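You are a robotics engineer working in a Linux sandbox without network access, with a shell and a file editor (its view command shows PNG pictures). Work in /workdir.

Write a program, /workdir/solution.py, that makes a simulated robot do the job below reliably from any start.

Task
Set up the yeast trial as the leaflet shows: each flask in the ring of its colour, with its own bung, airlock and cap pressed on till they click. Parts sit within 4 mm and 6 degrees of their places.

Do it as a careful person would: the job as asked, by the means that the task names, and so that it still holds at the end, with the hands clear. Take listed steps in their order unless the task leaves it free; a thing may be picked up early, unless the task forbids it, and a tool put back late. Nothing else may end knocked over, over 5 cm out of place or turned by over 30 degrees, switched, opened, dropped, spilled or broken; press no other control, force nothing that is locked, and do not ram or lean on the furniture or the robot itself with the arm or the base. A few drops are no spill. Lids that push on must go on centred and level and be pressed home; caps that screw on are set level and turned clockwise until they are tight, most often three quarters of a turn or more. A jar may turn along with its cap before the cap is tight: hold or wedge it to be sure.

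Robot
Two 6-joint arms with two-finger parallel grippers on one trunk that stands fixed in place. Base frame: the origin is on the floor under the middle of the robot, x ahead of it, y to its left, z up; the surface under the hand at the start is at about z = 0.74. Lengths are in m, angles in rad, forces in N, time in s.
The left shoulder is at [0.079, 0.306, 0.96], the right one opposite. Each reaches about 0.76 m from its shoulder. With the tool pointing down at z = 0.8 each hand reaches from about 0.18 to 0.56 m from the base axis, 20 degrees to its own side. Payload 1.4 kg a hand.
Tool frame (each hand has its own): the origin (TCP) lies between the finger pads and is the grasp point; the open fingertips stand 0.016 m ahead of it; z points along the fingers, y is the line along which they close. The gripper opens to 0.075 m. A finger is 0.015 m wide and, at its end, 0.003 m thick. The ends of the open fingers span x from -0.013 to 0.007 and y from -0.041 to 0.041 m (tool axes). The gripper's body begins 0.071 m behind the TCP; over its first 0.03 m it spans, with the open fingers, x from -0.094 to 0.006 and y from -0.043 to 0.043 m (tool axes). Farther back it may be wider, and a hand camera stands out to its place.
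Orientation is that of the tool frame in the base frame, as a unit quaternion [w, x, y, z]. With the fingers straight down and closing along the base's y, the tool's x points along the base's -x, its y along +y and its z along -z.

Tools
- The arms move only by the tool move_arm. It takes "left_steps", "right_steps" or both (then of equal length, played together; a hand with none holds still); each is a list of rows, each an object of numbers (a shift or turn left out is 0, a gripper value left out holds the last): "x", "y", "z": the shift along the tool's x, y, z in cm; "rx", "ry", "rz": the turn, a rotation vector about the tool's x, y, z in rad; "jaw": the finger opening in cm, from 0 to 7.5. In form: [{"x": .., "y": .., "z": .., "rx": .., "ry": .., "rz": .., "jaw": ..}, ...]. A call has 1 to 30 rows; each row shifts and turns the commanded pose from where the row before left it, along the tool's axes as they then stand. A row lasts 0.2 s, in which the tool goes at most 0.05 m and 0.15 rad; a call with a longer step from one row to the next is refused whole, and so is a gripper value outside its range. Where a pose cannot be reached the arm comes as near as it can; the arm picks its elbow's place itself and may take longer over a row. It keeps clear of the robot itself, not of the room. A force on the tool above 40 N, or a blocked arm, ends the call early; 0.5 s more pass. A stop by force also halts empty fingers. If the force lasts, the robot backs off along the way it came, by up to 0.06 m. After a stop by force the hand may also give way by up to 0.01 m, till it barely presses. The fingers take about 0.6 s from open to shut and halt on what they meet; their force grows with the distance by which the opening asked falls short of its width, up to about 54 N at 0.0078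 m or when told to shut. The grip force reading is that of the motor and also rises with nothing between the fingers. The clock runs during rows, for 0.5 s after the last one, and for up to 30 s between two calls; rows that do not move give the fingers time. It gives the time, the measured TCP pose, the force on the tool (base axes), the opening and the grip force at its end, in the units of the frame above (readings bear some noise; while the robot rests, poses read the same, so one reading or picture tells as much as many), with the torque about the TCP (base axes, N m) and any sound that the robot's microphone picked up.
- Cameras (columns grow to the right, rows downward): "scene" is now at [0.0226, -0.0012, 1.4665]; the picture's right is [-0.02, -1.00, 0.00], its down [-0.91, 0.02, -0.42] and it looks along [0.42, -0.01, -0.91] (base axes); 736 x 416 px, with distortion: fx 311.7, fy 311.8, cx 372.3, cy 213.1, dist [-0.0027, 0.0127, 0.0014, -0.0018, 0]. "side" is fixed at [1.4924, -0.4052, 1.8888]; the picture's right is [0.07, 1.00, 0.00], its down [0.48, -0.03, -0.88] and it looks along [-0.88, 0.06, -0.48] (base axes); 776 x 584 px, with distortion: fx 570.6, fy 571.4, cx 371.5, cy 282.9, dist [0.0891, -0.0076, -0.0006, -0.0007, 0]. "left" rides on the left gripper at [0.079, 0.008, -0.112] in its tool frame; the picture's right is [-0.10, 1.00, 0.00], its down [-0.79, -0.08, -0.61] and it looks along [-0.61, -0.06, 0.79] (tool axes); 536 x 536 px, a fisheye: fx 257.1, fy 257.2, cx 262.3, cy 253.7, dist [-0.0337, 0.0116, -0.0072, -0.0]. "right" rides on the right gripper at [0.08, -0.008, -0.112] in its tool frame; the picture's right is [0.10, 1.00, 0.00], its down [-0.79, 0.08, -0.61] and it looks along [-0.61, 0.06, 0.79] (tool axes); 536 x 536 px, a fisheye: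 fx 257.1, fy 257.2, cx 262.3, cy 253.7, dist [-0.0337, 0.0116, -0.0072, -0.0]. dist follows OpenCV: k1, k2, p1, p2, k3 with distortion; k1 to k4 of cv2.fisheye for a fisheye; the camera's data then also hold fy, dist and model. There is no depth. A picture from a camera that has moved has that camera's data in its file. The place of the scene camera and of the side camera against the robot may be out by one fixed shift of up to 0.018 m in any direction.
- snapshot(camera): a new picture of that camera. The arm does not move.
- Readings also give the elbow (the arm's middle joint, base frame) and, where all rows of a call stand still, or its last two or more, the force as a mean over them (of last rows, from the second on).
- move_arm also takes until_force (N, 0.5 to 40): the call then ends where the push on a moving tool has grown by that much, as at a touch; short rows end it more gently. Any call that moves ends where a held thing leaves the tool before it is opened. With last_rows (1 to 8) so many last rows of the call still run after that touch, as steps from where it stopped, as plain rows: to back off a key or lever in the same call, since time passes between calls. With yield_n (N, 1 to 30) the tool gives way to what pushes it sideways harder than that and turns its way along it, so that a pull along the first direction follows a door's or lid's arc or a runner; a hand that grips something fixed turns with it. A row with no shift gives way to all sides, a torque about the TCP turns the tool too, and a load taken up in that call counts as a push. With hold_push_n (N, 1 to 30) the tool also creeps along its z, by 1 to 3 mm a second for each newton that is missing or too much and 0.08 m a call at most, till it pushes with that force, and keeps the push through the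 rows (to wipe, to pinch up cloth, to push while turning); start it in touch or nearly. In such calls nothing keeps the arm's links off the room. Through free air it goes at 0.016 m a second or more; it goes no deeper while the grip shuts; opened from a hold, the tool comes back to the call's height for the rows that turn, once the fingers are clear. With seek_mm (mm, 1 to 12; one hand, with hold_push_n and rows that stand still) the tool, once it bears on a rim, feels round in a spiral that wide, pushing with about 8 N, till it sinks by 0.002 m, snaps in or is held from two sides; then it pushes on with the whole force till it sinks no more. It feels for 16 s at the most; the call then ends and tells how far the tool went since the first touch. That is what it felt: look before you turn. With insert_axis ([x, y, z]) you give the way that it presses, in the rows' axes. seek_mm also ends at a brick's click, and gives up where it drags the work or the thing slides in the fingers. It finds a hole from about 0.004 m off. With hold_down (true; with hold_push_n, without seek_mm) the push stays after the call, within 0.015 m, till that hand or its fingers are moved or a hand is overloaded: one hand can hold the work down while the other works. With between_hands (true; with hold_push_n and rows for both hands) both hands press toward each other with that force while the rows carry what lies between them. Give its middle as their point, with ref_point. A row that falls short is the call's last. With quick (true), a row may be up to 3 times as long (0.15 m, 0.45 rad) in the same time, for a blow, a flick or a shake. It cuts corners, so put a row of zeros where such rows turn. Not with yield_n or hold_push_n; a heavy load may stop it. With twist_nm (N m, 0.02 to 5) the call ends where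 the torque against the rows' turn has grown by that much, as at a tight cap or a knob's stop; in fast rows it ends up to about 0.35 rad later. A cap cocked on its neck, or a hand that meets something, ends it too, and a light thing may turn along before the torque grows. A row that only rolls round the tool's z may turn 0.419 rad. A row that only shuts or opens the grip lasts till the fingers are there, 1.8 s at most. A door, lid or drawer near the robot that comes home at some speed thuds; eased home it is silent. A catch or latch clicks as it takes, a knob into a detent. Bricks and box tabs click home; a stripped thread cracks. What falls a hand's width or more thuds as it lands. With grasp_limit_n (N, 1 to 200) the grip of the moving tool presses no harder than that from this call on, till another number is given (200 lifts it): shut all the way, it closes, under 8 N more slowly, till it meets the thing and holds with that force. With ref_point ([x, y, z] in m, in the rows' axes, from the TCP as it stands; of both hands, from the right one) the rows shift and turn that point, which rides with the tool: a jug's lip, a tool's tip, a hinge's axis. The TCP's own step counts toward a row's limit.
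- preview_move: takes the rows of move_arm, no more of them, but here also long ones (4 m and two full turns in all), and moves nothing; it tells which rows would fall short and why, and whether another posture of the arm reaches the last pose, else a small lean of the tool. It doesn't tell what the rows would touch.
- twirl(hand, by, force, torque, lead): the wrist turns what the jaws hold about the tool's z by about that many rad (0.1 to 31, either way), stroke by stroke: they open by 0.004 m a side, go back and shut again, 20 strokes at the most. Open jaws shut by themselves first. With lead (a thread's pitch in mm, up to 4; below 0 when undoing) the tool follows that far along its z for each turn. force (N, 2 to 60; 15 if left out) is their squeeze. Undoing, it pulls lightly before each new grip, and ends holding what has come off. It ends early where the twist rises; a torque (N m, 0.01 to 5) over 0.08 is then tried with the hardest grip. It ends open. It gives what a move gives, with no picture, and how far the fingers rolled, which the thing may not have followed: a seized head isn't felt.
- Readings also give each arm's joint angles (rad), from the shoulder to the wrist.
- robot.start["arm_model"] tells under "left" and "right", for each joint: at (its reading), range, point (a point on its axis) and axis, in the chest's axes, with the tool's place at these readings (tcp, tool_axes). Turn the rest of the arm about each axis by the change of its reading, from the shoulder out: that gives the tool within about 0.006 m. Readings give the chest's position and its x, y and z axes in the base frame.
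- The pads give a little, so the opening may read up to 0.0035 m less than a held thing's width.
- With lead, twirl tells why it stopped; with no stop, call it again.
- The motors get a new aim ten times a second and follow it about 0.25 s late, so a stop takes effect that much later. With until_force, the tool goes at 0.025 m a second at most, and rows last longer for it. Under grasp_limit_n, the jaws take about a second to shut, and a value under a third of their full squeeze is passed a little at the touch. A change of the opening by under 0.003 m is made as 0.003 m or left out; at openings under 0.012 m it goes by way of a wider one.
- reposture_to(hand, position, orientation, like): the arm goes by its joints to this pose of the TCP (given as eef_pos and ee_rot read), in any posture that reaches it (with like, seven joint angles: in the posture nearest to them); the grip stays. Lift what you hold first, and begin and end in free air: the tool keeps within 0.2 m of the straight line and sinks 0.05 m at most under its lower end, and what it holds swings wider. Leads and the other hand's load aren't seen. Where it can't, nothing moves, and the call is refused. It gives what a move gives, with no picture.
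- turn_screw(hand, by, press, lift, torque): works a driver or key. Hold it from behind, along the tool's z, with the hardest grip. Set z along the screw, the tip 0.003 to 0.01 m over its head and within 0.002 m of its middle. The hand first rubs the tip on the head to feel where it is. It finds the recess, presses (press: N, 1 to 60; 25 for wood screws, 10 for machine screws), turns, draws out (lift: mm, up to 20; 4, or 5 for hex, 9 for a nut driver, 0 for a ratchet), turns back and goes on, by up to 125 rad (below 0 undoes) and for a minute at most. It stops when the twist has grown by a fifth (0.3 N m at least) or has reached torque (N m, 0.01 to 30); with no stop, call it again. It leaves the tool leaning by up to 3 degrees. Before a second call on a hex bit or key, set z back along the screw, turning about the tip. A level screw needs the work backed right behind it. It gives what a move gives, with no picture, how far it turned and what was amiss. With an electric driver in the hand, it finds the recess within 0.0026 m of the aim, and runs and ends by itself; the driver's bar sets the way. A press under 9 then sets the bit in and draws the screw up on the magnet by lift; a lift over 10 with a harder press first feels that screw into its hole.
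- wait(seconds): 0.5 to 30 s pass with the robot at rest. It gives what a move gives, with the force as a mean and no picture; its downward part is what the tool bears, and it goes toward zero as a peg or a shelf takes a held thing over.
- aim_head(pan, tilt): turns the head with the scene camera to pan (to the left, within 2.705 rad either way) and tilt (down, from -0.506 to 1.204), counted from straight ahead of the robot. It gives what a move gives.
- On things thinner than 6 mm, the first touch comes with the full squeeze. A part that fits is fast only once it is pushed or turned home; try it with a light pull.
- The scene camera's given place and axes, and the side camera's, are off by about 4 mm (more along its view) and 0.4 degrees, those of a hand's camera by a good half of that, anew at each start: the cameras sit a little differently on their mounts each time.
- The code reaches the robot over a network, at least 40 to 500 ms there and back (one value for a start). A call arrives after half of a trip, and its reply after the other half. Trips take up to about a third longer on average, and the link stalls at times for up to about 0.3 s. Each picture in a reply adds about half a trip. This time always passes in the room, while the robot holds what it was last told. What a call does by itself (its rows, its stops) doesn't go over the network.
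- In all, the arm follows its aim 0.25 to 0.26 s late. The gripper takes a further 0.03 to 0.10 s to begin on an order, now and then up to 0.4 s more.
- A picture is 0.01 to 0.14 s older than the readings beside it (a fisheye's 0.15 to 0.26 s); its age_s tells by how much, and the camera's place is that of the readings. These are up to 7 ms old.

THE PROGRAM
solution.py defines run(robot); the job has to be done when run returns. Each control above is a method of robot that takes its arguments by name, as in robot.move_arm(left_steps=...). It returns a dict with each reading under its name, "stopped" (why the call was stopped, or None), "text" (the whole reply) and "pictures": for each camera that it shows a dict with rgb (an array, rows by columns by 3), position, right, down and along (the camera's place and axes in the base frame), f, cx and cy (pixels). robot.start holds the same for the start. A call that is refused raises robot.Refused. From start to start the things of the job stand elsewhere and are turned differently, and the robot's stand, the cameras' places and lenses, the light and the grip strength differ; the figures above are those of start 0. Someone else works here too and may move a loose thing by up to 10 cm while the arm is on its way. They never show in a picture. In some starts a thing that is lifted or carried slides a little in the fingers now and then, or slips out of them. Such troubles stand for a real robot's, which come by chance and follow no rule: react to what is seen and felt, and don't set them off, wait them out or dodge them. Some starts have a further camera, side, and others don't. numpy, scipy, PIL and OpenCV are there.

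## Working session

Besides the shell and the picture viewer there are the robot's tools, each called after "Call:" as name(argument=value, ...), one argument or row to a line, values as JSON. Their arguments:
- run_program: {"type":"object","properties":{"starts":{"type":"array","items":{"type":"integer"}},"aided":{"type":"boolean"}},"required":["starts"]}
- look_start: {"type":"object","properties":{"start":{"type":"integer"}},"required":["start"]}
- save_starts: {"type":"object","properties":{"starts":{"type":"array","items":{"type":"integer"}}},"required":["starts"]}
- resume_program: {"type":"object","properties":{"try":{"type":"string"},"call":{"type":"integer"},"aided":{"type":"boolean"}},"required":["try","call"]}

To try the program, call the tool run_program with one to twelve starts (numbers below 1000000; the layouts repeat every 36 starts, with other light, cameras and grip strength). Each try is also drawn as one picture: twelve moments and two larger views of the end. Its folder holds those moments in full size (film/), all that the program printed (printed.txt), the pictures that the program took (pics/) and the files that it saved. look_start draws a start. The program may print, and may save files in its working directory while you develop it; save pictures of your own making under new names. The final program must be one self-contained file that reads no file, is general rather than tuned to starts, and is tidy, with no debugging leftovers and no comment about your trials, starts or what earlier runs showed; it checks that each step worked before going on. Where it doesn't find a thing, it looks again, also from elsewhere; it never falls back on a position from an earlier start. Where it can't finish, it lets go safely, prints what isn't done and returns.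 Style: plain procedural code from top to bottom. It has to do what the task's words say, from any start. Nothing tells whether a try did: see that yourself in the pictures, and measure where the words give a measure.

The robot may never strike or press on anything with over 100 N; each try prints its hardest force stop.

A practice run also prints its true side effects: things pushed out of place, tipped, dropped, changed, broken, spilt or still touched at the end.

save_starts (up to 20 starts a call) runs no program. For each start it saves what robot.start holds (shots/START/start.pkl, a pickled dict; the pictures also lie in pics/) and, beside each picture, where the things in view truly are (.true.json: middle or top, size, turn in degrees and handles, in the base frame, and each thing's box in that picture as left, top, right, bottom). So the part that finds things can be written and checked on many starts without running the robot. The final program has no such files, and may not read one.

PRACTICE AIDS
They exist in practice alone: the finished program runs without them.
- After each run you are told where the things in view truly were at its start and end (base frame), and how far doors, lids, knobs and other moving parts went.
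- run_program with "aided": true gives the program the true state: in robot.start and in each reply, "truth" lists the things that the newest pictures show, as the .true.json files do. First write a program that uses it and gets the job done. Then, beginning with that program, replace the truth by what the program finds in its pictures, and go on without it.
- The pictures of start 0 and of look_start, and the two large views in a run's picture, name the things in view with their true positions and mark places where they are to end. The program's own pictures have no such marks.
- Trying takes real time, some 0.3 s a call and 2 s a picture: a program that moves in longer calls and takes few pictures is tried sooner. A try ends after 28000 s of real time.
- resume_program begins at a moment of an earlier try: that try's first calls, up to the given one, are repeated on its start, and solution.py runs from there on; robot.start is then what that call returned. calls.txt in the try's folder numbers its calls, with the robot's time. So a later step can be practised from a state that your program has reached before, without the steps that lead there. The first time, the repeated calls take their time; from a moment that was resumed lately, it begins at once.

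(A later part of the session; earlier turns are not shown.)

```bash
cd /workdir && cat src/h_look.py src/i_act.py; cat build.sh ed.py off.py
```

```text
# ---------------------------------------------------------------- looking

def allow_shift(w, things):
    """Widens the estimates of parts that may have slid or been nudged."""
    if any(thing["kind"] == "ring" or thing["placed"] for thing in things):
        loosen_carrier(w, 4 * MM, 1.5 * DEG)
    for thing in things:
        if thing["kind"] != "ring" and not thing["home"]:
            loosen(w, thing, 4 * MM, (1 if thing["kind"] == "flask" else 4) * DEG)


def look(w, hand, *wanted):
    """Takes a picture at rest and updates the filter; the wanted parts must be where they were thought to be."""
    take_reading(w, w["robot"].wait(seconds=0.5))
    view = take_view(w, hand)
    renew_play(w, view["q"])
    before = w["x"].copy(), w["cov"].copy()
    fits = observe(w, view)
    poor = [key for key, (count, share) in fits.items() if count >= 15 and share < 0.6 and any(w["things"][key] is thing for thing in wanted)]
    if poor:
        first = w["x"], w["cov"]
        w["x"], w["cov"] = before
        allow_shift(w, [w["things"][key] for key in poor])
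        again = observe(w, view)
        if any(again.get(key, (0, 0))[1] > max(0.55, fits[key][1] + 0.25) for key in poor):
            fits = again
        else:
            w["x"], w["cov"] = first
            set_camera(w, view)
    view["fits"] = fits
    for key, (count, share) in fits.items():
        if count >= 25 and (share < 0.15 or share > 0.6):
            w["things"][key]["doubted"] = share < 0.15
    for thing in wanted:
        if thing["doubted"]:
            raise Trouble("the %(colour)s %(kind)s is not where it was" % thing)
    return view


def rest(w, hand):
    if np.abs(w["q"][hand] - REST[hand]).max() > 0.05:
        travel(w, hand, REST[hand], OPEN)


def survey_posture(w, hand, x, y, heading, pitch):
    """Joint angles for a survey pose, raised over whatever stands there; None if there is no room."""
    side = HANDS[hand]
    p = np.array([x, y * side, SURVEY_HEIGHT]) + np.arange(0, 0.1, 0.015)[:, None] * UP
    q, margin = solve_joints(w, hand, p, np.tile(tool_axes(heading * side * DEG, pitch * DEG), (len(p), 1, 1)))
    return next(iter(q[(margin > 0.02) & (room_along(w, hand, q, solids_of(w, hand)) > 0.025)]), None)


def tour(w, stops):
    """Pictures from the survey poses (hand, pose), one arm after the other."""
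    views = []
    for hand in HANDS:
        for pose in [pose for name, pose in stops if name == hand]:
            rest(w, OTHER[hand])
            q = survey_posture(w, hand, *pose)
            if q is not None:
                travel(w, hand, q, OPEN)
                views.append(take_view(w, hand))
    return views


def search_views(w, views):
    """Finds the missing parts in the views, the clearest first."""
    found = []
    for least in (0.62, 0.5, 0.4):
        new = find_parts(w, views, least)
        for view in views if new else []:
            observe(w, view)
        found += new
    return found


def survey(w):
    """Calibrates both arms and finds the furniture and the parts."""
    w["blocks"] = [box((-1, -1, 0), (1, 1, 0.9))]
    views = tour(w, list(itertools.product(HANDS, SURVEY)))
    for hand in HANDS:
        rest(w, hand)
        calibrate_mount(w, hand, [view for view in views if view["hand"] == hand])
    if not find_rings(w, views):
        raise Trouble("the rings were not found")
    find_rack(w, views)
    found = search_views(w, views)
    find_furniture(w, views)
    stand_all(w, [thing for thing in found if thing["kind"] != "airlock"])
    for view in views:
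        observe(w, view)


def drop_absent(w, views):
    """Forgets the loose parts that the views do not show at their places."""
    sums = {}
    for view in views:
        for key, (count, share) in observe(w, view).items():
            sums[key] = sums.get(key, 0) + count * np.array([1, share])
    for key, (count, agreeing) in sums.items():
        thing = w["things"][key]
        if count >= 40:
            thing["doubted"] = False
            if agreeing < 0.4 * count and not (thing["kind"] == "ring" or thing["home"] or thing["hand"]):
                thing["known"] = thing["placed"] = False


def search(w):
    """Looks again for the parts that are lost or in doubt: first where they were, then everywhere."""
    lost = [thing for thing in w["things"].values() if thing["doubted"] or not thing["known"]]
    last = np.array([stored_pose(w, thing)[0][:2] for thing in lost])
    stops = sorted(itertools.product(HANDS, SURVEY), key=lambda s: np.linalg.norm(last - np.multiply(s[1][:2], [1, HANDS[s[0]]]), axis=1).min())
    others = [(hand, pose + w["rng"].uniform(-1, 1, 4) * [0.04, 0.05, 25, 8]) for hand, pose in stops]
    views = []
    for batch in (stops[:5], stops[5:], others):
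        new = tour(w, sorted(batch, key=lambda stop: -stop[1][1]))
        drop_absent(w, new)
        views += new
        stand_all(w, [thing for thing in search_views(w, views) if thing["kind"] != "airlock"])
        if all(thing["known"] for thing in w["things"].values()):
            break
    for thing in lost:
        thing["doubted"] = False


def watching_postures(w, hand, target, across):
    """Postures from which a free hand sees a point, best first; across is the other camera's line of sight."""
    position, camera = w["mount"][hand]
    azimuth, rise, distance, roll = [v.ravel() for v in np.meshgrid(
        np.arange(0, 360, 15) * DEG, np.array([8, 18, 28, 40]) * DEG, [0.21, 0.25, 0.3], np.array([-90, -45, 0, 45, 90]) * DEG)]
    axes = tool_axes(azimuth, np.pi / 2 - rise) @ spin(2, roll)
    line = axes[..., 2]
    axes = axes @ spin(1, 8 * DEG)
    p = target - distance[:, None] * line - axes @ position
    q, margin = solve_joints(w, hand, p, axes)
    parallel = (unit(line[:, :2]) @ unit(across[:2])) ** 2
    cost = 2 * parallel + 5 * distance + 0.6 * rise + 0.05 / np.maximum(margin, 0.01) + 0.1 * np.abs(q - w["q"][hand]).max(1)
    usable = np.flatnonzero(margin > 0.05)
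    solids = solids_of(w, hand)
    usable = usable[room_along(w, hand, q[usable], solids) > 0.025]
    sight = target - (np.linspace(0.035, 0.2, 12)[:, None, None] * line[usable]).swapaxes(0, 1)
    holder, radii = robot_balls(w, OTHER[hand], w["q"][OTHER[hand]][None], w["gap"][OTHER[hand]])
    blocked = np.min(np.linalg.norm(sight[:, :, None] - holder[0], axis=-1) - radii, (1, 2))
    blocked = np.minimum(blocked, clearance(sight, np.zeros(12), solids_of(w, None, [held_by(w, OTHER[hand])])) + 0.005)
    return q[usable[np.argsort(cost[usable] + 1.5 * np.exp(-np.maximum(blocked, -0.005) / 0.01))]]


def watch(w, hand, target):
    """Brings a free hand's camera to see a point from the side of the other's view; tells whether it could."""
    holder, axes = tool_pose(w, OTHER[hand])
    for q in watching_postures(w, hand, target, target - holder - axes @ w["mount"][OTHER[hand]][0])[:20:5]:
        if plan_way(w, hand, q):
            travel(w, hand, q, OPEN)
            return True
    return False


# ---------------------------------------------------------------- handling

def must(done, what):
    if not done:
        raise Trouble(what)


def grip_pose(w, move):
    tool, axes = holding_poses(*move["grip"][:2], *pose_of(w, move["thing"]), np.array([move["spin"]]))
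    return tool[0, 0], axes[0, 0]


def holds(w, thing):
    return w["gap"][thing["hand"]] > 0.6 * WIDTH[thing["kind"]]


def grasp(w, move):
    """Closes in on a part, looking on the way, and takes hold of it."""
    hand, thing = move["hand"], move["thing"]
    planned = pose_of(w, thing)
    rest(w, OTHER[hand])
    set_jaw(w, hand, move["gap"])
    tool, axes = grip_pose(w, move)
    travel(w, hand, solve_joints(w, hand, tool - BACK_OFF * axes[:, 2], axes)[0])
    for back, after in ((BACK_OFF, 0.025), (0.025, 0.002), (0.002, 0)):
        look(w, hand, thing)
        p, axis = pose_of(w, thing)
        must(np.linalg.norm(p - planned[0]) < 0.007 and axis @ planned[1] > np.cos(12 * DEG), "the part has shifted")
        tool, axes = grip_pose(w, move)
        must(glide(w, hand, tool - after * axes[:, 2], axes, 0.008), "the hand met something")
    settle(w, hand, tool, axes, 1.2 * MM)
    must(np.linalg.norm(tool_pose(w, hand)[0] - tool) < 0.005, "the hand did not get to the part")
    set_jaw(w, hand, 0.0, grasp_limit_n=SQUEEZE[thing["kind"]])
    take_reading(w, w["robot"].wait(seconds=0.8))
    must(abs(w["gap"][hand] - WIDTH[thing["kind"]] + 0.002) < 0.005, "the fingers missed the part")
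    tool, axes = tool_pose(w, hand)
    doubt = np.sqrt(np.trace(state_rows(w, thing)[3:] @ w["cov"] @ state_rows(w, thing)[3:].T))
    set_thing(w, thing, (p - tool) @ axes * [1, 0, 1], unit(axis @ axes * [1, 0, 1]), np.array([1.2, 0.7, 1.2]) * MM, doubt + 0.4 * DEG)
    thing.update(hand=hand, origin=(p, axis), gap=move["gap"], placed=False)


def lift(w, thing):
    hand = thing["hand"]
    shift_aim(w, hand, w["aim"][hand] - WEIGHT[thing["kind"]] * strain(w, hand, w["q"][hand], pose_of(w, thing)[0]))
    tool, axes = tool_pose(w, hand)
    must(glide(w, hand, tool + LIFT * UP, axes, 0.01) and holds(w, thing), "the part did not come up")
    look(w, hand, thing)


def carrying_pose(w, thing, p, axis):
    """The tool pose nearest to the present one at which the held part has this pose."""
    now_p, now_axis = pose_of(w, thing)
    tool, axes = tool_pose(w, thing["hand"])
    swing = turn(np.cross(now_axis, axis))
    return p + swing @ (tool - now_p), swing @ axes


def move_part(w, thing, p, axis, pace):
    must(glide(w, thing["hand"], *carrying_pose(w, thing, p, axis), pace) and holds(w, thing), "the part was not carried there")


def carry(w, thing, goal):
    """Brings a held part over a goal pose, or over its seat."""
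    hand, grip = thing["hand"], [v[None] for v in stored_pose(w, thing)]
    cost, spins, gaps = rate_grips(w, hand, thing, grip, *goal) if goal else rate_seating(w, hand, thing, grip)
    must(np.isfinite(cost[0]), "the grip does not reach")
    tool, axes = holding_poses(*grip, *(goal or seat_of(w, thing)), spins)
    travel(w, hand, solve_joints(w, hand, tool[0, 0] + LIFT * UP, axes[0, 0])[0])
    must(holds(w, thing), "the part slipped out")
    thing["gap"] = gaps[0]


def lag(w, hand):
    """How far the tool is above its commanded pose."""
    return np.diff(chain(hand, np.array([w["aim"][hand], w["read"][hand]]))[0][:, 2])[0]


def lower(w, thing, p, axis):
    """Lets a part down along the plumb line through p till it bears on something; gives its height over p."""
    free = lag(w, thing["hand"])
    for _ in range(16):
        height = pose_of(w, thing)[0][2] - p[2]
        if lag(w, thing["hand"]) - free > 0.009 or height < -0.006:
            break
        move_part(w, thing, p + (height - 0.004) * UP, axis, 0.003)
    return height


def release(w, thing):
    """Opens the hand without strain and draws it back."""
    hand = thing["hand"]
    relax(w, hand)
    p, axis = pose_of(w, thing)
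    set_jaw(w, hand, thing["gap"])
    thing["hand"] = None
    set_thing(w, thing, p, axis, 2 * MM, 2 * DEG)
    tool, axes = tool_pose(w, hand)
    glide(w, hand, tool - BACK_OFF * axes[:, 2], axes)


def put_down(w, thing, goal):
    hand = thing["hand"]
    carry(w, thing, goal)
    move_part(w, thing, goal[0] + 0.008 * UP, goal[1], 0.008)
    lower(w, thing, *goal)
    release(w, thing)
    look(w, hand, thing)


def line_up(w, thing, height, offset):
    """Holds a part over its seat, with its lower end on the seat's axis."""
    foot = BULK[thing["kind"]][0, 1]
    for _ in range(5):
        (p, axis), (seat, upright) = pose_of(w, thing), seat_of(w, thing)
        miss = p + foot * axis - (seat + foot * upright + height * UP + offset)
        if np.linalg.norm(miss[:2]) < 0.7 * MM and abs(miss[2]) < 0.003 and axis @ upright > np.cos(DEG):
            break
        move_part(w, thing, seat + height * UP + offset, upright, 0.006)


def insert(w, thing):
    """Sets a held part into its seat as far as it goes freely, watched by both cameras; gives the cameras."""
    hand, kind, base = thing["hand"], thing["kind"], base_of(w, thing)
    carry(w, thing, None)
    loosen_carrier(w, 0.7 * MM, 0.2 * DEG)
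    look(w, hand, thing, base)
    seat, axis = seat_of(w, thing)
    move_part(w, thing, seat + (DEPTH[kind] + 0.014) * UP, axis, 0.008)
    watched = watch(w, OTHER[hand], seat + max(BULK[kind][0, 1] + DEPTH[kind], -0.02) * UP)
    cameras = [OTHER[hand], hand] if watched else [hand]
    for attempt in range(5):
        offset = 0.0015 * np.sqrt(attempt) * spin(2, 2.4 * attempt)[:, 0]
        for camera in cameras:
            look(w, camera, thing, base)
        line_up(w, thing, DEPTH[kind] + 0.006, offset)
        look(w, cameras[0], thing, base)
        line_up(w, thing, DEPTH[kind] + 0.005, offset)
        seat, axis = seat_of(w, thing)
        height = lower(w, thing, seat + offset, axis)
        if -0.006 < height < (0.005 if kind == "flask" else DEPTH[kind] - 0.005):
            return cameras
        p, axis = pose_of(w, thing)
        move_part(w, thing, p * [1, 1, 0] + (seat[2] + DEPTH[kind] + 0.018) * UP, axis, 0.006)
        allow_shift(w, [thing, base])
    raise Trouble("the %(colour)s %(kind)s does not go in" % thing)


def press(w, thing):
    """Pushes a held part straight down, harder step by step, till it clicks; tells whether it did."""
    hand, clicks = thing["hand"], w["clicks"]
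    relax(w, hand)
    set_jaw(w, hand, 0.0, grasp_limit_n=PRESS_SQUEEZE)
    seat = np.r_[pose_of(w, thing)[0][:2], seat_of(w, thing)[0][2]]
    home = solve_joints(w, hand, *carrying_pose(w, thing, seat, UP))[0] + w["read"][hand] - w["q"][hand]
    for push in PUSHES:
        went = shift_aim(w, hand, home + push * strain(w, hand, home, seat))
        miss = pose_of(w, thing)[0] - seat
        if w["clicks"] > clicks or not went or max(np.linalg.norm(miss[:2]), -miss[2]) > 0.005 + 0.0004 * push:
            break
    if not w["reply"]["stopped"]:
        shift_aim(w, hand, w["read"][hand] + 0.2 * (w["aim"][hand] - w["read"][hand]))
    relax(w, hand)
    return w["clicks"] > clicks


def tie_to_seat(w, thing):
    """Tells the filter that a part is home: a flask level on the plate, any other part in line with the one below."""
    if thing["kind"] == "flask":
        return stand(w, thing, PLATE)
    base = state_rows(w, base_of(w, thing))
    rows = (state_rows(w, thing) - base - SEAT[thing["kind"]] * np.eye(6, k=3) @ base)[:5]
    miss = np.concatenate(seat_of(w, thing)) - np.concatenate(pose_of(w, thing))
    return constrain(w, rows, miss[:5], np.r_[0.3 * MM, 0.3 * MM, 0.6 * MM, 0.3 * DEG, 0.3 * DEG])


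def carry_out(w, move):
    """Does one planned move, and notes how far the part has got."""
    hand, thing = move["hand"], move["thing"]
    cameras, in_place = [hand], thing["placed"]
    grasp(w, move)
    if not in_place:
        lift(w, thing)
        if move["goal"]:
            return put_down(w, thing, move["goal"])
        cameras = insert(w, thing)
    firm = in_place or give(w, hand, w["q"][hand], pose_of(w, thing)[0]) < MOST_GIVE
    clicked = thing["kind"] != "flask" and firm and press(w, thing)
    release(w, thing)
    thing.update(placed=True, home=clicked)
    loosen_carrier(w, 1.5 * MM, 0.3 * DEG)
    if clicked:
        tie_to_seat(w, thing)
    for camera in cameras:
        look(w, camera, thing, base_of(w, thing))
    (p, axis), seat = pose_of(w, thing), seat_of(w, thing)[0]
    height, aside = p[2] - seat[2], np.linalg.norm((p - seat)[:2])
    if thing["kind"] == "flask":
        thing["placed"] = thing["home"] = abs(height) < 0.003 and aside < 0.0055 and axis[2] > np.cos(4 * DEG)
        must(thing["home"], "the flask is not in its ring")
        tie_to_seat(w, thing)
    elif not clicked:
        thing["placed"] = aside < 0.006 and height < DEPTH[thing["kind"]] - 0.003 and axis[2] > np.cos(12 * DEG)
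        must(thing["placed"] and not firm, "the %(colour)s %(kind)s did not click" % thing)
    return None


# ---------------------------------------------------------------- the job

def draw_off(w, hand):
    """Takes a hand a little way off, in the direction with the most room."""
    tool, axes = tool_pose(w, hand)
    steps = [0.04 * UP] if held_by(w, hand) else [0.04 * unit(share * UP - (1 - share) * axes[:, 2]) for share in (0, 0.5, 1)]
    ways = [straight_joints(w, hand, tool + step, axes) for step in steps]
    rooms = [room_along(w, hand, joints, solids_of(w, hand)).mean() - (margin < 0) for joints, margin in ways]
    if max(rooms) > -0.5:
        follow(w, hand, ways[int(np.argmax(rooms))][0], 0.01)


def recover(w):
    """After a step that failed: frees the hands, and puts back what they still hold."""
    for hand in sorted(HANDS, key=lambda hand: held_by(w, hand) is not None):
        thing = held_by(w, hand)
        if thing and not holds(w, thing):
            set_thing(w, thing, *pose_of(w, thing), 0.01, 0.1)
            thing.update(hand=None, known=False)
            relax(w, hand)
        elif not thing and w["gap"][hand] < 0.042:
            relax(w, hand)
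            set_jaw(w, hand, w["gap"][hand] + 0.012)
        if room_along(w, hand, w["q"][hand][None], solids_of(w, hand))[0] < 0.02 or thing:
            draw_off(w, hand)
        if held_by(w, hand):
            thing["doubted"] = False
            put_down(w, thing, thing["origin"])
        rest(w, hand)


def next_move(w, waiting):
    """The move to do next: parts that only need pressing, then the far seats before the near ones."""
    side = min(HANDS, key=lambda hand: sum(np.linalg.norm(pose_of(w, thing)[0] - shoulder(hand)) for thing in waiting))
    moves = []
    for rank, thing in enumerate(sorted(waiting, key=lambda t: -np.linalg.norm(seat_of(w, t)[0] - shoulder(side)) - t["placed"])):
        moves.append((plan_move(w, thing), 1.2 * rank + 0.5 * thing["failures"]))
        if moves[-1][0]["cost"] + moves[-1][1] < 1.2 * rank + 2:
            break
    return min(moves, key=lambda move: move[0]["cost"] + move[1])[0]


def do_stage(w, kind):
    """Brings all three parts of a kind home."""
    for _ in range(MOST_MOVES):
        waiting = [w["things"][kind, colour] for colour in COLOURS if not w["things"][kind, colour]["home"]]
        if not waiting:
            return
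        move = None
        try:
            if any(thing["doubted"] for thing in known_things(w)) or not all(thing["known"] for thing in waiting):
                search(w)
            waiting = [thing for thing in waiting if thing["known"]]
            must(waiting, "a %s was not found" % kind)
            move = next_move(w, waiting)
            must(np.isfinite(move["cost"]), "no %s can be taken" % kind)
            carry_out(w, move)
        except Trouble as trouble:
            print("Trying again:", trouble)
            if move:
                move["thing"]["failures"] += 1
            recover(w)
    raise Trouble("too many tries")


def run(robot):
    w = new_world(robot)
    try:
        survey(w)
        for kind in ORDER:
            do_stage(w, kind)
        for hand in HANDS:
            rest(w, hand)
    except Trouble as trouble:
        print("Stopped:", trouble)
    undone = ["%s %s" % key[::-1] for key in itertools.product(ORDER, COLOURS) if not w["things"][key]["home"]]
    print("Not done: " + ", ".join(undone) if undone else "All three flasks are set up.")
#!/bin/bash
cd /workdir; cat src/[a-z]_*.py > main.py; python - <<'PY'
s=open('/workdir/main.py').read().rstrip('\n')+'\n'; open('/workdir/main.py','w').write(s)
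PY
def sub(f,a,b):
    s=open('/workdir/src/'+f).read(); assert s.count(a)==1,(f,a,s.count(a)); open('/workdir/src/'+f,'w').write(s.replace(a,b))
def between(f,a,b,new):
    s=open('/workdir/src/'+f).read(); i=s.index(a); j=s.index(b,i+1) if b else len(s); open('/workdir/src/'+f,'w').write(s[:i]+new+s[j:])
import pickle,sys,glob,time; sys.path.insert(0,'/workdir')
from main import *
import main
np.set_printoptions(precision=3,suppress=True,linewidth=200)
KIND={'trial flask':'flask','bored bung':'bung','airlock':'airlock','dust cap':'cap'}
def truth_of(T):
    T=max([t for t in T if t],key=lambda T:sum(t['name'] in KIND or t['name']=='flask carrier' for t in T)); out={}; cnt={}
    for t in T:
        if t['name'] in KIND:
            k=KIND[t['name']]; out[k,COLOURS[cnt.get(k,0)]]=t; cnt[k]=cnt.get(k,0)+1
        if t['name']=='flask carrier':
            y=np.radians(t['yaw'])
            for i,c in enumerate(COLOURS): out['ring',c]=dict(centre=np.array(t['centre'])+(i-1)*.0914*np.array([np.cos(y),np.sin(y),0]),tilt=0,yaw=t['yaw'])
    return out
def load(s):
    st,V,T=pickle.load(open(sorted(glob.glob(f'/workdir/runs/*_start{s}/survey.pkl'))[-1],'rb'))
    w=new_world(type('R',(),dict(start=st)))
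    for v in V: v['tint']=tints(v['picture']['rgb']); set_camera(w,v); v['robot']=robot_depth(w,v)
    return w,V,T
def align(w,tr):
    "rigid xy map from my frame to truth, by the known things"
    K=[k for k in tr if w['things'][k]['known'] and k[0]!='ring'] or [k for k in tr if k[0]=='ring']
    A=np.array([pose_of(w,w['things'][k])[0][:2] for k in K]); B=np.array([tr[k]['centre'][:2] for k in K]); wt=np.ones(len(K))
    for _ in range(6):
        a,b=np.average(A,0,wt),np.average(B,0,wt); H=((A-a).T*wt)@(B-b); th=np.arctan2(H[0,1]-H[1,0],H[0,0]+H[1,1]); R=spin(2,th)
        e=np.linalg.norm((A-a)@R[:2,:2].T+b-B,axis=1); wt=1/(1+(e/.004)**2)
    return lambda p:(p-np.r_[a,0])@R.T+np.r_[b,0],np.degrees(th),(b-a)*1000
def crop(w,v,item,half=40,k=3,reach=2,tint=False):
    kind,colour,p,frame=item; c=pixels_of(v,(p+frame[:,2]*(.04 if kind=='flask' else 0))[None])[0]
    M=np.array([[k,0,k*(half-c[0])],[0,k,k*(half-c[1])]]); src=v['picture']['rgb'][:,:,::-1]
    if tint: src=np.dstack([v['tint'][colour]*255]*3).astype(np.uint8)
    im=cv2.warpAffine(np.ascontiguousarray(src),M,(2*half*k,)*2,flags=cv2.INTER_CUBIC); e=find_edges(v,item,scene_of(w,v).values(),reach)
    if e:
        for u,o,g in zip(e['pixels'],e['offset'],e['found']): cv2.circle(im,tuple((M@np.r_[u,1]).round().astype(int).tolist()),1,(0,255,0) if g and abs(o)<1.2 else (255,0,255) if g else (0,0,0),-1)
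        cv2.putText(im,f"{agreement(e):.2f}",(2,14),0,.5,(255,255,255),2)
    return im
def near(V,p,n=5):
    V=[v for v in V if sample(v['robot'],pixels_of(v,p[None]),cv2.INTER_NEAREST)[0]>.9*np.linalg.norm(p-v['eye'])]
    return sorted(V,key=lambda v:np.linalg.norm(p-v['eye']))[:n]
def loadcal(s):
    w,V,T=load(s); w=pickle.load(open(f'/tmp/w{s}.pkl','rb'))
    for v in V: set_camera(w,v)
    return w,V,T
def mosaic(V,P,pw=2):
    tot=0;W=0
    for v in V:
        (im,),wt=flatten(v,[v['picture']['rgb'].astype(np.float32)],P); tot=tot+im*wt[...,None]**pw; W=W+wt**pw
    return tot/(W[...,None]+1e-6)
def lv(run,n):
    "a logged look: (world after it, view)"
    v,png,w=pickle.load(open(f'/workdir/runs/{run}/v{n:03d}.pkl','rb')); v['picture']['rgb']=cv2.imdecode(png,1); v['tint']=tints(v['picture']['rgb']); set_camera(w,v); v['robot']=robot_depth(w,v); return w,v
def zoom(w,v,key,half=55,k=5,dz=None):
    it=scene_of(w,v)[key]; kind,colour,p,frame=it; c=pixels_of(v,(p+frame[:,2]*(dz if dz is not None else .04 if kind=='flask' else 0))[None])[0]
    M=np.array([[k,0,k*(half-c[0])],[0,k,k*(half-c[1])]]); src=(255*(v['picture']['rgb'][:,:,::-1]/255.)**.7).astype(np.uint8)
    im=cv2.warpAffine(np.ascontiguousarray(src),M,(int(2*half*k),)*2,flags=cv2.INTER_CUBIC); e=find_edges(v,it,scene_of(w,v).values(),2)
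    if e:
        for u,o,g in zip(e['pixels'],e['offset'],e['found']): cv2.circle(im,tuple((M@np.r_[u,1]).round().astype(int).tolist()),2,(0,255,0) if g and abs(o)<.5 else ((255,0,255) if o>0 else (255,255,0)) if g else (0,0,0),-1)
    return im
def grid(ims,c,name='/workdir/view/s.png'):
    ims=list(ims)
    while len(ims)%c: ims.append(np.zeros_like(ims[0]))
    cv2.imwrite(name,np.vstack([np.hstack(ims[i:i+c]) for i in range(0,len(ims),c)]))
```

```bash
cd /workdir && ./build.sh && OPENBLAS_NUM_THREADS=1 python -c "import main; print('ok')"
```

```text
ok
```

Call:
run_program(
  starts=[2,3],
  aided=true,
)

```text
start 2: the program ran to its end; ended at 1023 s after 670 calls; force stops 0; side effects: none; picture: runs/017_start2/film.png
truly, at the start (base frame, m): flask carrier middle [0.521, 0.106, 0.755], turned -169.0 degrees; trial flask middle [0.614, 0.518, 0.809], turned 172.0 degrees; trial flask middle [0.576, 0.406, 0.809], turned -50.0 degrees; trial flask middle [0.522, 0.549, 0.809], turned -88.0 degrees; bored bung middle [0.368, 0.445, 0.756], turned -117.0 degrees; airlock middle [0.611, -0.037, 0.757], turned 160.0 degrees; dust cap middle [0.507, -0.209, 0.757], turned -11.0 degrees; bored bung middle [0.455, 0.512, 0.765], turned -6.0 degrees; airlock middle [0.461, 0.007, 0.756], turned -123.0 degrees; dust cap middle [0.418, -0.196, 0.757], turned -17.0 degrees; bored bung middle [0.447, 0.379, 0.765], turned 167.0 degrees; airlock middle [0.535, -0.353, 0.756], turned -42.0 degrees; dust cap middle [0.652, -0.191, 0.757], turned 26.0 degrees; parts board middle [0.547, -0.192, 0.759], turned -93.0 degrees; parts board middle [0.545, 0.467, 0.746], turned -88.0 degrees
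truly, at the end (base frame, m): flask carrier middle [0.521, 0.106, 0.755], turned -169.0 degrees; trial flask middle [0.605, 0.121, 0.821], turned 166.0 degrees; trial flask middle [0.52, 0.103, 0.814], turned -80.0 degrees; trial flask middle [0.429, 0.087, 0.814], turned -120.0 degrees; bored bung middle [0.588, 0.123, 0.876], turned -100.0 degrees; airlock middle [0.611, -0.037, 0.757], turned 160.0 degrees; dust cap middle [0.507, -0.209, 0.757], turned -11.0 degrees; bored bung middle [0.52, 0.104, 0.872], turned -57.0 degrees; airlock middle [0.461, 0.007, 0.756], turned -123.0 degrees; dust cap middle [0.418, -0.196, 0.757], turned -17.0 degrees; bored bung middle [0.429, 0.086, 0.873], turned 75.0 degrees; airlock middle [0.535, -0.353, 0.756], turned -42.0 degrees; dust cap middle [0.652, -0.191, 0.757], turned 26.0 degrees; parts board middle [0.545, 0.467, 0.746], turned -88.0 degrees; filter sheet middle [0.575, -0.637, 0.81], turned -90.0 degrees; filter sheet middle [0.575, -0.675, 0.81], turned -90.0 degrees

start 3: the program ran to its end; ended at 1419 s after 768 calls; force stops 0; side effects: none; picture: runs/017_start3/film.png
truly, at the start (base frame, m): flask carrier middle [0.508, 0.077, 0.755], turned 139.0 degrees; trial flask middle [0.617, 0.341, 0.809], turned 178.0 degrees; trial flask middle [0.636, 0.483, 0.809], turned -110.0 degrees; trial flask middle [0.407, 0.485, 0.81], turned -93.0 degrees; bored bung middle [0.538, 0.306, 0.765], turned 81.0 degrees; airlock middle [0.404, -0.239, 0.765], turned 93.0 degrees; dust cap middle [0.625, -0.131, 0.757], turned -116.0 degrees; bored bung middle [0.54, 0.413, 0.765], turned 124.0 degrees; airlock middle [0.54, -0.117, 0.767], turned 146.0 degrees; dust cap middle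 [0.644, -0.3, 0.757], turned 175.0 degrees; bored bung middle [0.408, 0.409, 0.765], turned -68.0 degrees; airlock middle [0.398, -0.376, 0.766], turned 159.0 degrees; dust cap middle [0.455, -0.292, 0.757], turned 90.0 degrees; parts board middle [0.53, 0.403, 0.746], turned -88.0 degrees; parts board middle [0.516, -0.242, 0.759], turned -83.0 degrees
truly, at the end (base frame, m): flask carrier middle [0.509, 0.077, 0.755], turned 139.0 degrees; trial flask middle [0.577, 0.013, 0.814], turned 148.0 degrees; trial flask middle [0.506, 0.076, 0.814], turned -140.0 degrees; trial flask middle [0.436, 0.136, 0.814], turned -153.0 degrees; bored bung middle [0.575, 0.014, 0.878], turned 120.0 degrees; airlock middle [0.404, -0.239, 0.765], turned 93.0 degrees; dust cap middle [0.625, -0.131, 0.757], turned -116.0 degrees; bored bung middle [0.506, 0.076, 0.872], turned 94.0 degrees; airlock middle [0.54, -0.117, 0.767], turned 146.0 degrees; dust cap middle [0.644, -0.3, 0.757], turned 175.0 degrees; bored bung middle [0.435, 0.137, 0.872], turned -87.0 degrees; airlock middle [0.398, -0.376, 0.766], turned 159.0 degrees; dust cap middle [0.455, -0.292, 0.757], turned 90.0 degrees; parts board middle [0.53, 0.403, 0.746], turned -88.0 degrees; parts board middle [0.516, -0.242, 0.759], turned -83.0 degrees
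```

```bash
cd /workdir && cut -c1-220 runs/017_start2/log.txt | head -170
```

```text
surveyed; missing []
CK 39
== red flask left gam 45 cost 0.3 gap 55   t=51.3
  look#43 l fr60/0.97 [0.2mm 0.0d] ([0.614, 0.518, 0.809], 0)
  look#46 l fr68/1.00 [0.2mm 0.0d] ([0.614, 0.518, 0.809], 0)
  look#49 l fr80/0.99 [0.0mm 0.1d] ([0.614, 0.518, 0.809], 0)
  grasped 0.0344 54.6 [ 1.8 -0.   0.3]
  look#57 l fr49/1.00 [0.2mm 0.3d] ([0.612, 0.517, 0.854], 1)
  #58 move_arm ['heard: thud', 'stopped in row 9 (left hand): the held thing left the tool; the commanded pose is now the measured one']
PRINT Trying again: no free way for the left arm
SEARCH 61 ['red flask']
  missing []
CK 71
== red flask left gam 45 cost 0.4 gap 55   t=122.9
  look#75 l fr42/0.93 [0.4mm 0.2d] ([0.6, 0.468, 0.809], 0)
  look#78 l fr45/0.98 [0.0mm 0.1d] ([0.6, 0.468, 0.809], 0)
  look#81 l fr34/1.00 [0.1mm 0.0d] ([0.6, 0.468, 0.809], 0)
  grasped 0.0347 55.1 [-0.3  0.   0.4]
  #90 move_arm ['stopped in row 7 (left hand): the held thing left the tool; the commanded pose is now the measured one']
PRINT Trying again: the part did not come up
SEARCH 93 ['red flask']
  missing []
CK 103
== red flask left gam 53 cost 0.9 gap 55   t=166.9
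  look#107 l fr62/1.00 [0.2mm 0.2d] ([0.597, 0.469, 0.809], 0)
  look#110 l fr72/0.96 [0.2mm 0.1d] ([0.597, 0.469, 0.809], 0)
  look#113 l fr80/0.93 [0.0mm 0.1d] ([0.597, 0.469, 0.809], 0)
  grasped 0.0342 55.4 [0.7 0.  1.6]
  look#124 l fr50/1.00 [0.4mm 0.4d] ([0.596, 0.468, 0.86], 0)
  look#127 l rr119/0.86 fr50/1.00 [0.1mm 0.2d] [0.6mm 0.0d] ([0.608, 0.122, 0.872], 0)
  look#131 r rr116/0.80 fr25/1.00 [0.4mm 0.1d] [0.4mm 0.0d] ([0.611, 0.12, 0.845], 1)
  look#133 l rr112/0.77 fr50/1.00 [0.0mm 0.1d] [0.0mm 0.0d] ([0.611, 0.12, 0.845], 1)
  look#138 r rr108/0.79 fr31/1.00 [0.1mm 0.0d] [0.1mm 0.0d] ([0.611, 0.121, 0.836], 1)
  lower from [-0.1  0.1 21.1  0.1 -0.2]
  lowered -0.7 [ 0.7  0.1 -0.7 -0.3  0.1]
  look#152 r rr104/0.82 fr60/0.98 [1.7mm 0.4d] [0.5mm 0.0d] ([0.613, 0.12, 0.814], 0)
  look#154 l rr99/0.87 fr62/0.97 [0.5mm 0.2d] [0.1mm 0.0d] ([0.613, 0.12, 0.814], 0)
  done True [ 1.7  0.3 -0.4  0.2  0. ] ([0.613, 0.12, 0.814], 0)
CK 154
== yellow flask left gam 38 cost 0.2 gap 55   t=234.8
  look#159 l fy58/0.93 [0.1mm 0.0d] ([0.574, 0.399, 0.809], 0)
  look#162 l fy68/0.96 [0.0mm 0.0d] ([0.574, 0.399, 0.809], 0)
  look#165 l fy74/0.97 [0.0mm 0.0d] ([0.574, 0.399, 0.809], 0)
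  grasped 0.0344 54.9 [ 0.9 -0.  -0.1]
  look#172 l fy47/0.94 [0.5mm 0.1d] ([0.573, 0.399, 0.858], 1)
  look#175 l ry124/0.79 fy47/0.94 [0.2mm 0.1d] [0.5mm 0.0d] ([0.52, 0.102, 0.872], 1)
  look#179 r ry111/0.60 fy31/0.90 [0.8mm 0.2d] [0.5mm 0.0d] ([0.522, 0.102, 0.843], 1)
  look#181 l ry114/0.75 fy47/0.94 [0.2mm 0.4d] [0.1mm 0.0d] ([0.522, 0.102, 0.843], 1)
  look#186 r ry106/0.61 fy30/0.80 [0.1mm 0.1d] [0.1mm 0.0d] ([0.522, 0.102, 0.835], 1)
  lower from [-0.3 -0.3 21.2 -0.2 -0.1]
  lowered 0.4 [-0.9  1.2  0.4  0.1  0.1]
  look#197 r ry104/0.66 fy62/0.98 [2.1mm 0.3d] [0.3mm 0.0d] ([0.521, 0.103, 0.814], 0)
  look#199 l ry106/0.69 fy60/0.97 [0.4mm 0.6d] [0.2mm 0.0d] ([0.521, 0.103, 0.814], 0)
  done True [-0.4  0.4  0.5  0.3 -0.1] ([0.521, 0.103, 0.814], 0)
CK 199
== blue flask left gam 38 cost 0.2 gap 55   t=296.5
  look#204 l fb58/0.90 [0.0mm 0.0d] ([0.522, 0.549, 0.809], 0)
  look#207 l fb68/0.78 [0.0mm 0.0d] ([0.522, 0.549, 0.809], 0)
  look#210 l fb74/0.92 [0.0mm 0.0d] ([0.522, 0.549, 0.809], 0)
  grasped 0.0342 55.2 [ 1.6  0.  -0.3]
  look#217 l fb47/0.91 [0.3mm 0.2d] ([0.519, 0.549, 0.858], 1)
  look#220 l rb123/0.82 fb47/0.94 [0.1mm 0.2d] [0.9mm 0.0d] ([0.431, 0.085, 0.87], 1)
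  look#224 r rb120/0.62 fb32/0.91 [0.6mm 0.3d] [0.2mm 0.0d] ([0.432, 0.087, 0.843], 1)
  look#226 l rb114/0.77 fb47/0.98 [0.7mm 0.3d] [0.1mm 0.0d] ([0.432, 0.087, 0.843], 1)
  look#229 r rb111/0.61 fb33/0.88 [0.1mm 0.2d] [0.1mm 0.0d] ([0.432, 0.087, 0.835], 1)
  lower from [ 0.2  0.5 22.   0.2 -0. ]
  lowered 0.6 [-0.4 -0.1  0.6 -0.3 -0.3]
  look#241 r rb106/0.78 fb58/0.88 [1.8mm 0.6d] [0.8mm 0.0d] ([0.432, 0.086, 0.814], 0)
  look#243 l rb112/0.81 fb58/0.69 [0.5mm 0.2d] [0.3mm 0.0d] ([0.432, 0.086, 0.814], 0)
  done True [ 1.  -0.4  0.5  0.3 -0. ] ([0.432, 0.086, 0.814], 0)
CK 243
== red bung left gam 38 cost 1.2 gap 51   t=359.0
  look#248 l br82/0.88 [0.2mm 0.1d] ([0.368, 0.445, 0.756], 0)
  look#251 l br96/0.80 [0.0mm 0.1d] ([0.368, 0.445, 0.756], 0)
  look#254 l br111/0.79 [0.1mm 0.0d] ([0.368, 0.445, 0.756], 0)
  grasped 0.0311 11.0 [-0.6 -0.  -0.3]
  look#261 l br71/0.89 [0.4mm 0.4d] ([0.367, 0.445, 0.809], 0)
  look#264 l fr52/0.85 fy25/0.24 br71/0.87 [0.1mm 0.1d] [1.5mm 0.1d] ([0.613, 0.122, 0.927], 1)
  look#268 r fr54/1.00 br58/0.86 [0.4mm 0.2d] [0.1mm 0.0d] ([0.611, 0.121, 0.898], 1)
  look#270 l fr60/0.88 br51/0.92 [0.4mm 0.2d] [0.3mm 0.1d] ([0.611, 0.121, 0.898], 1)
  look#277 r fr54/1.00 br57/0.77 [0.0mm 0.1d] [0.0mm 0.0d] ([0.613, 0.121, 0.895], 1)
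  lower from [ 0.4  0.4 22.5 -0.2 -0. ]
  lowered 11.4 [ 1.3  0.  11.4 -0.4  0.1]
  give 8.3
  #289 move_arm ['stopped in row 3 (left hand): the arm was blocked; the commanded pose is now the measured one']
  pressed False Fmax 12.7 calls 9 gap 0.0328 [ 5.9 -0.8  6.  -1.1  0.3]
  look#295 r fr44/0.98 br51/0.92 [6.2mm 6.1d] [0.7mm 0.0d] ([0.611, 0.12, 0.878], 8)
  look#297 l fr50/0.94 br45/0.96 [2.3mm 0.2d] [0.4mm 0.0d] ([0.611, 0.12, 0.878], 8)
PRINT Trying again: the red bung did not click
CK 299
== red bung left gam 38 cost 0.8 gap 51  PRESSONLY t=442.3
  look#303 l ry28/0.14 br46/0.98 [0.2mm 0.1d] ([0.611, 0.12, 0.878], 8)
  look#306 l br52/0.96 [0.2mm 0.2d] ([0.611, 0.12, 0.878], 8)
  look#309 l br61/0.87 [0.1mm 0.1d] ([0.611, 0.12, 0.878], 8)
  grasped 0.0328 13.6 [-0.3  0.  -0.3]
  give 8.4
  #325 move_arm ['stopped in row 2 (left hand): the arm was blocked; the commanded pose is now the measured one']
  pressed False Fmax 16.5 calls 10 gap 0.0322 [ 2.4  0.5  4.6 -2.3 -0.2]
  look#331 l fr43/0.88 br43/0.95 [3.1mm 2.4d] [1.0mm 0.0d] ([0.612, 0.121, 0.877], 6)
PRINT Trying again: the red bung did not click
SEARCH 332 ['yellow ring']
  missing []
CK 343
== yellow bung left gam 23 cost 0.5 gap 51   t=507.2
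  look#348 l by78/0.91 [0.0mm 0.0d] ([0.455, 0.512, 0.765], 0)
  look#351 l by92/0.88 [0.0mm 0.0d] ([0.455, 0.512, 0.765], 0)
  look#354 l by105/0.87 [0.0mm 0.0d] ([0.455, 0.512, 0.765], 0)
  grasped 0.0297 11.5 [ 2.1  0.  -0.6]
  look#362 l by64/0.86 [0.9mm 0.4d] ([0.458, 0.513, 0.816], 0)
  look#365 l fy23/0.96 by64/0.81 [0.5mm 0.2d] [0.4mm 0.0d] ([0.521, 0.097, 0.928], 2)
  look#369 r fy54/0.96 by66/0.80 [0.3mm 0.1d] [0.1mm 0.0d] ([0.518, 0.102, 0.899], 0)
  look#371 l fy24/0.75 by46/0.98 [0.0mm 0.2d] [0.0mm 0.0d] ([0.518, 0.102, 0.9], 0)
  look#377 r fy54/0.96 by58/0.84 [0.1mm 0.3d] [0.0mm 0.0d] ([0.521, 0.104, 0.895], 1)
  lower from [-0.1 -0.  22.2 -0.1  0.4]
  lowered 10.2 [ 0.3 -0.5 10.2 -0.5  0.2]
  give 5.4
  #393 move_arm ['heard: snap']
  pressed True Fmax 18.9 calls 12 gap 0.0316 [-1.7 -1.5 -0.5  0.   0.2]
  look#400 r fy44/0.95 by37/0.95 [1.4mm 0.1d] [1.4mm 0.0d] ([0.52, 0.104, 0.872], 0)
  look#402 l fy17/0.71 by37/1.00 [0.6mm 0.0d] [0.4mm 0.0d] ([0.52, 0.104, 0.872], 0)
  done True [-0.   0.2 -0.2 -0.1 -0.1] ([0.52, 0.104, 0.872], 0)
CK 402
== red bung left gam 38 cost 0.9 gap 51  PRESSONLY t=585.7
  look#407 l br43/0.98 [0.2mm 0.3d] ([0.611, 0.121, 0.877], 6)
  look#410 l br50/1.00 [0.1mm 0.2d] ([0.611, 0.121, 0.877], 6)
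  look#413 l br58/0.84 [0.2mm 0.4d] ([0.611, 0.121, 0.877], 6)
  grasped 0.0328 10.6 [3.5 0.  1.5]
  give 8.3
  #429 move_arm ['stopped in row 2 (left hand): the arm was blocked; the commanded pose is now the measured one']
  pressed False Fmax 14.9 calls 10 gap 0.0322 [ 3.4 -0.3  4.8 -2.3  0.1]
  look#435 l fr43/0.88 br43/0.93 [3.4mm 2.7d] [0.3mm 0.0d] ([0.612, 0.121, 0.877], 6)
PRINT Trying again: the red bung did not click
CK 436
== blue bung left gam 15 cost 0.4 gap 51   t=637.9
  look#440 l bb77/0.96 [0.0mm 0.0d] ([0.447, 0.379, 0.765], 0)
  look#443 l bb89/0.94 [0.0mm 0.0d] ([0.447, 0.379, 0.765], 0)
  look#446 l bb103/0.92 [0.0mm 0.0d] ([0.447, 0.379, 0.765], 0)
  grasped 0.0297 12.3 [-0.   0.   0.2]
  look#454 l bb58/0.91 [0.8mm 0.2d] ([0.447, 0.38, 0.818], 1)
  look#457 l fb14/0.64 bb58/0.84 [0.4mm 0.1d] [1.1mm 0.0d] ([0.43, 0.081, 0.932], 2)
  look#462 r fb54/0.89 bb61/0.97 [0.3mm 0.1d] [0.1mm 0.0d] ([0.429, 0.084, 0.903], 1)
  look#464 l fb23/0.30 bb37/0.73 [0.2mm 0.2d] [0.1mm 0.0d] ([0.429, 0.084, 0.903], 1)
  look#470 r fb54/0.87 bb37/0.89 [0.0mm 0.1d] [0.0mm 0.0d] ([0.431, 0.086, 0.895], 1)
  lower from [-0.1 -0.4 22.6  0.   0. ]
  lowered 10.4 [-0.7  0.3 10.4 -0.2  0. ]
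  give 3.7
  #485 move_arm ['heard: snap']
  pressed True Fmax 19.0 calls 13 gap 0.0316 [-3.1 -0.  -0.3  0.3  0.6]
  look#492 r fb43/0.84 bb38/0.97 [2.6mm 0.1d] [2.4mm 0.0d] ([0.429, 0.086, 0.873], 1)
  look#494 l fb14/0.50 bb35/1.00 [0.2mm 0.1d] [0.1mm 0.1d] ([0.429, 0.086, 0.873], 1)
  done True [-0.3 -0.  -0.3  0.1 -0.1] ([0.429, 0.086, 0.873], 1)
CK 494
== red bung left gam 90 cost 1.1 gap 51  PRESSONLY t=716.7
  look#500 l br44/0.95 [0.6mm 0.9d] ([0.611, 0.121, 0.878], 8)
  look#503 l br48/0.98 [0.2mm 0.1d] ([0.611, 0.121, 0.878], 8)
  look#506 l br56/0.91 [0.2mm 0.3d] ([0.611, 0.121, 0.878], 8)
  grasped 0.0333 13.0 [ 0.5 -0.  -1.3]
  give 8.5
  #516 move_arm ['stopped in row 4 (left hand): the arm was blocked; the commanded pose is now the measured one']
  pressed False Fmax 8.4 calls 7 gap 0.0328 [-4.4  4.4  6.3 -1.9 -0.8]
  look#522 l fr57/0.96 br45/0.71 [4.2mm 6.1d] [2.6mm 0.0d] ([0.609, 0.119, 0.879], 15)
PRINT Trying again: the red bung did not click
CK 523
== red bung left gam 53 cost 1.3 gap 51  PRESSONLY t=770.0
  look#527 l br47/0.66 [3.8mm 5.9d] ([0.609, 0.119, 0.879], 15)
  look#530 l br55/0.64 [0.2mm 0.9d] ([0.609, 0.119, 0.879], 15)
  look#533 l br65/0.69 [0.1mm 1.1d] ([0.609, 0.119, 0.879], 15)
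  grasped 0.0319 10.3 [2.9 0.  1.6]
  give 7.5
  #549 move_arm ['heard: snap']
```

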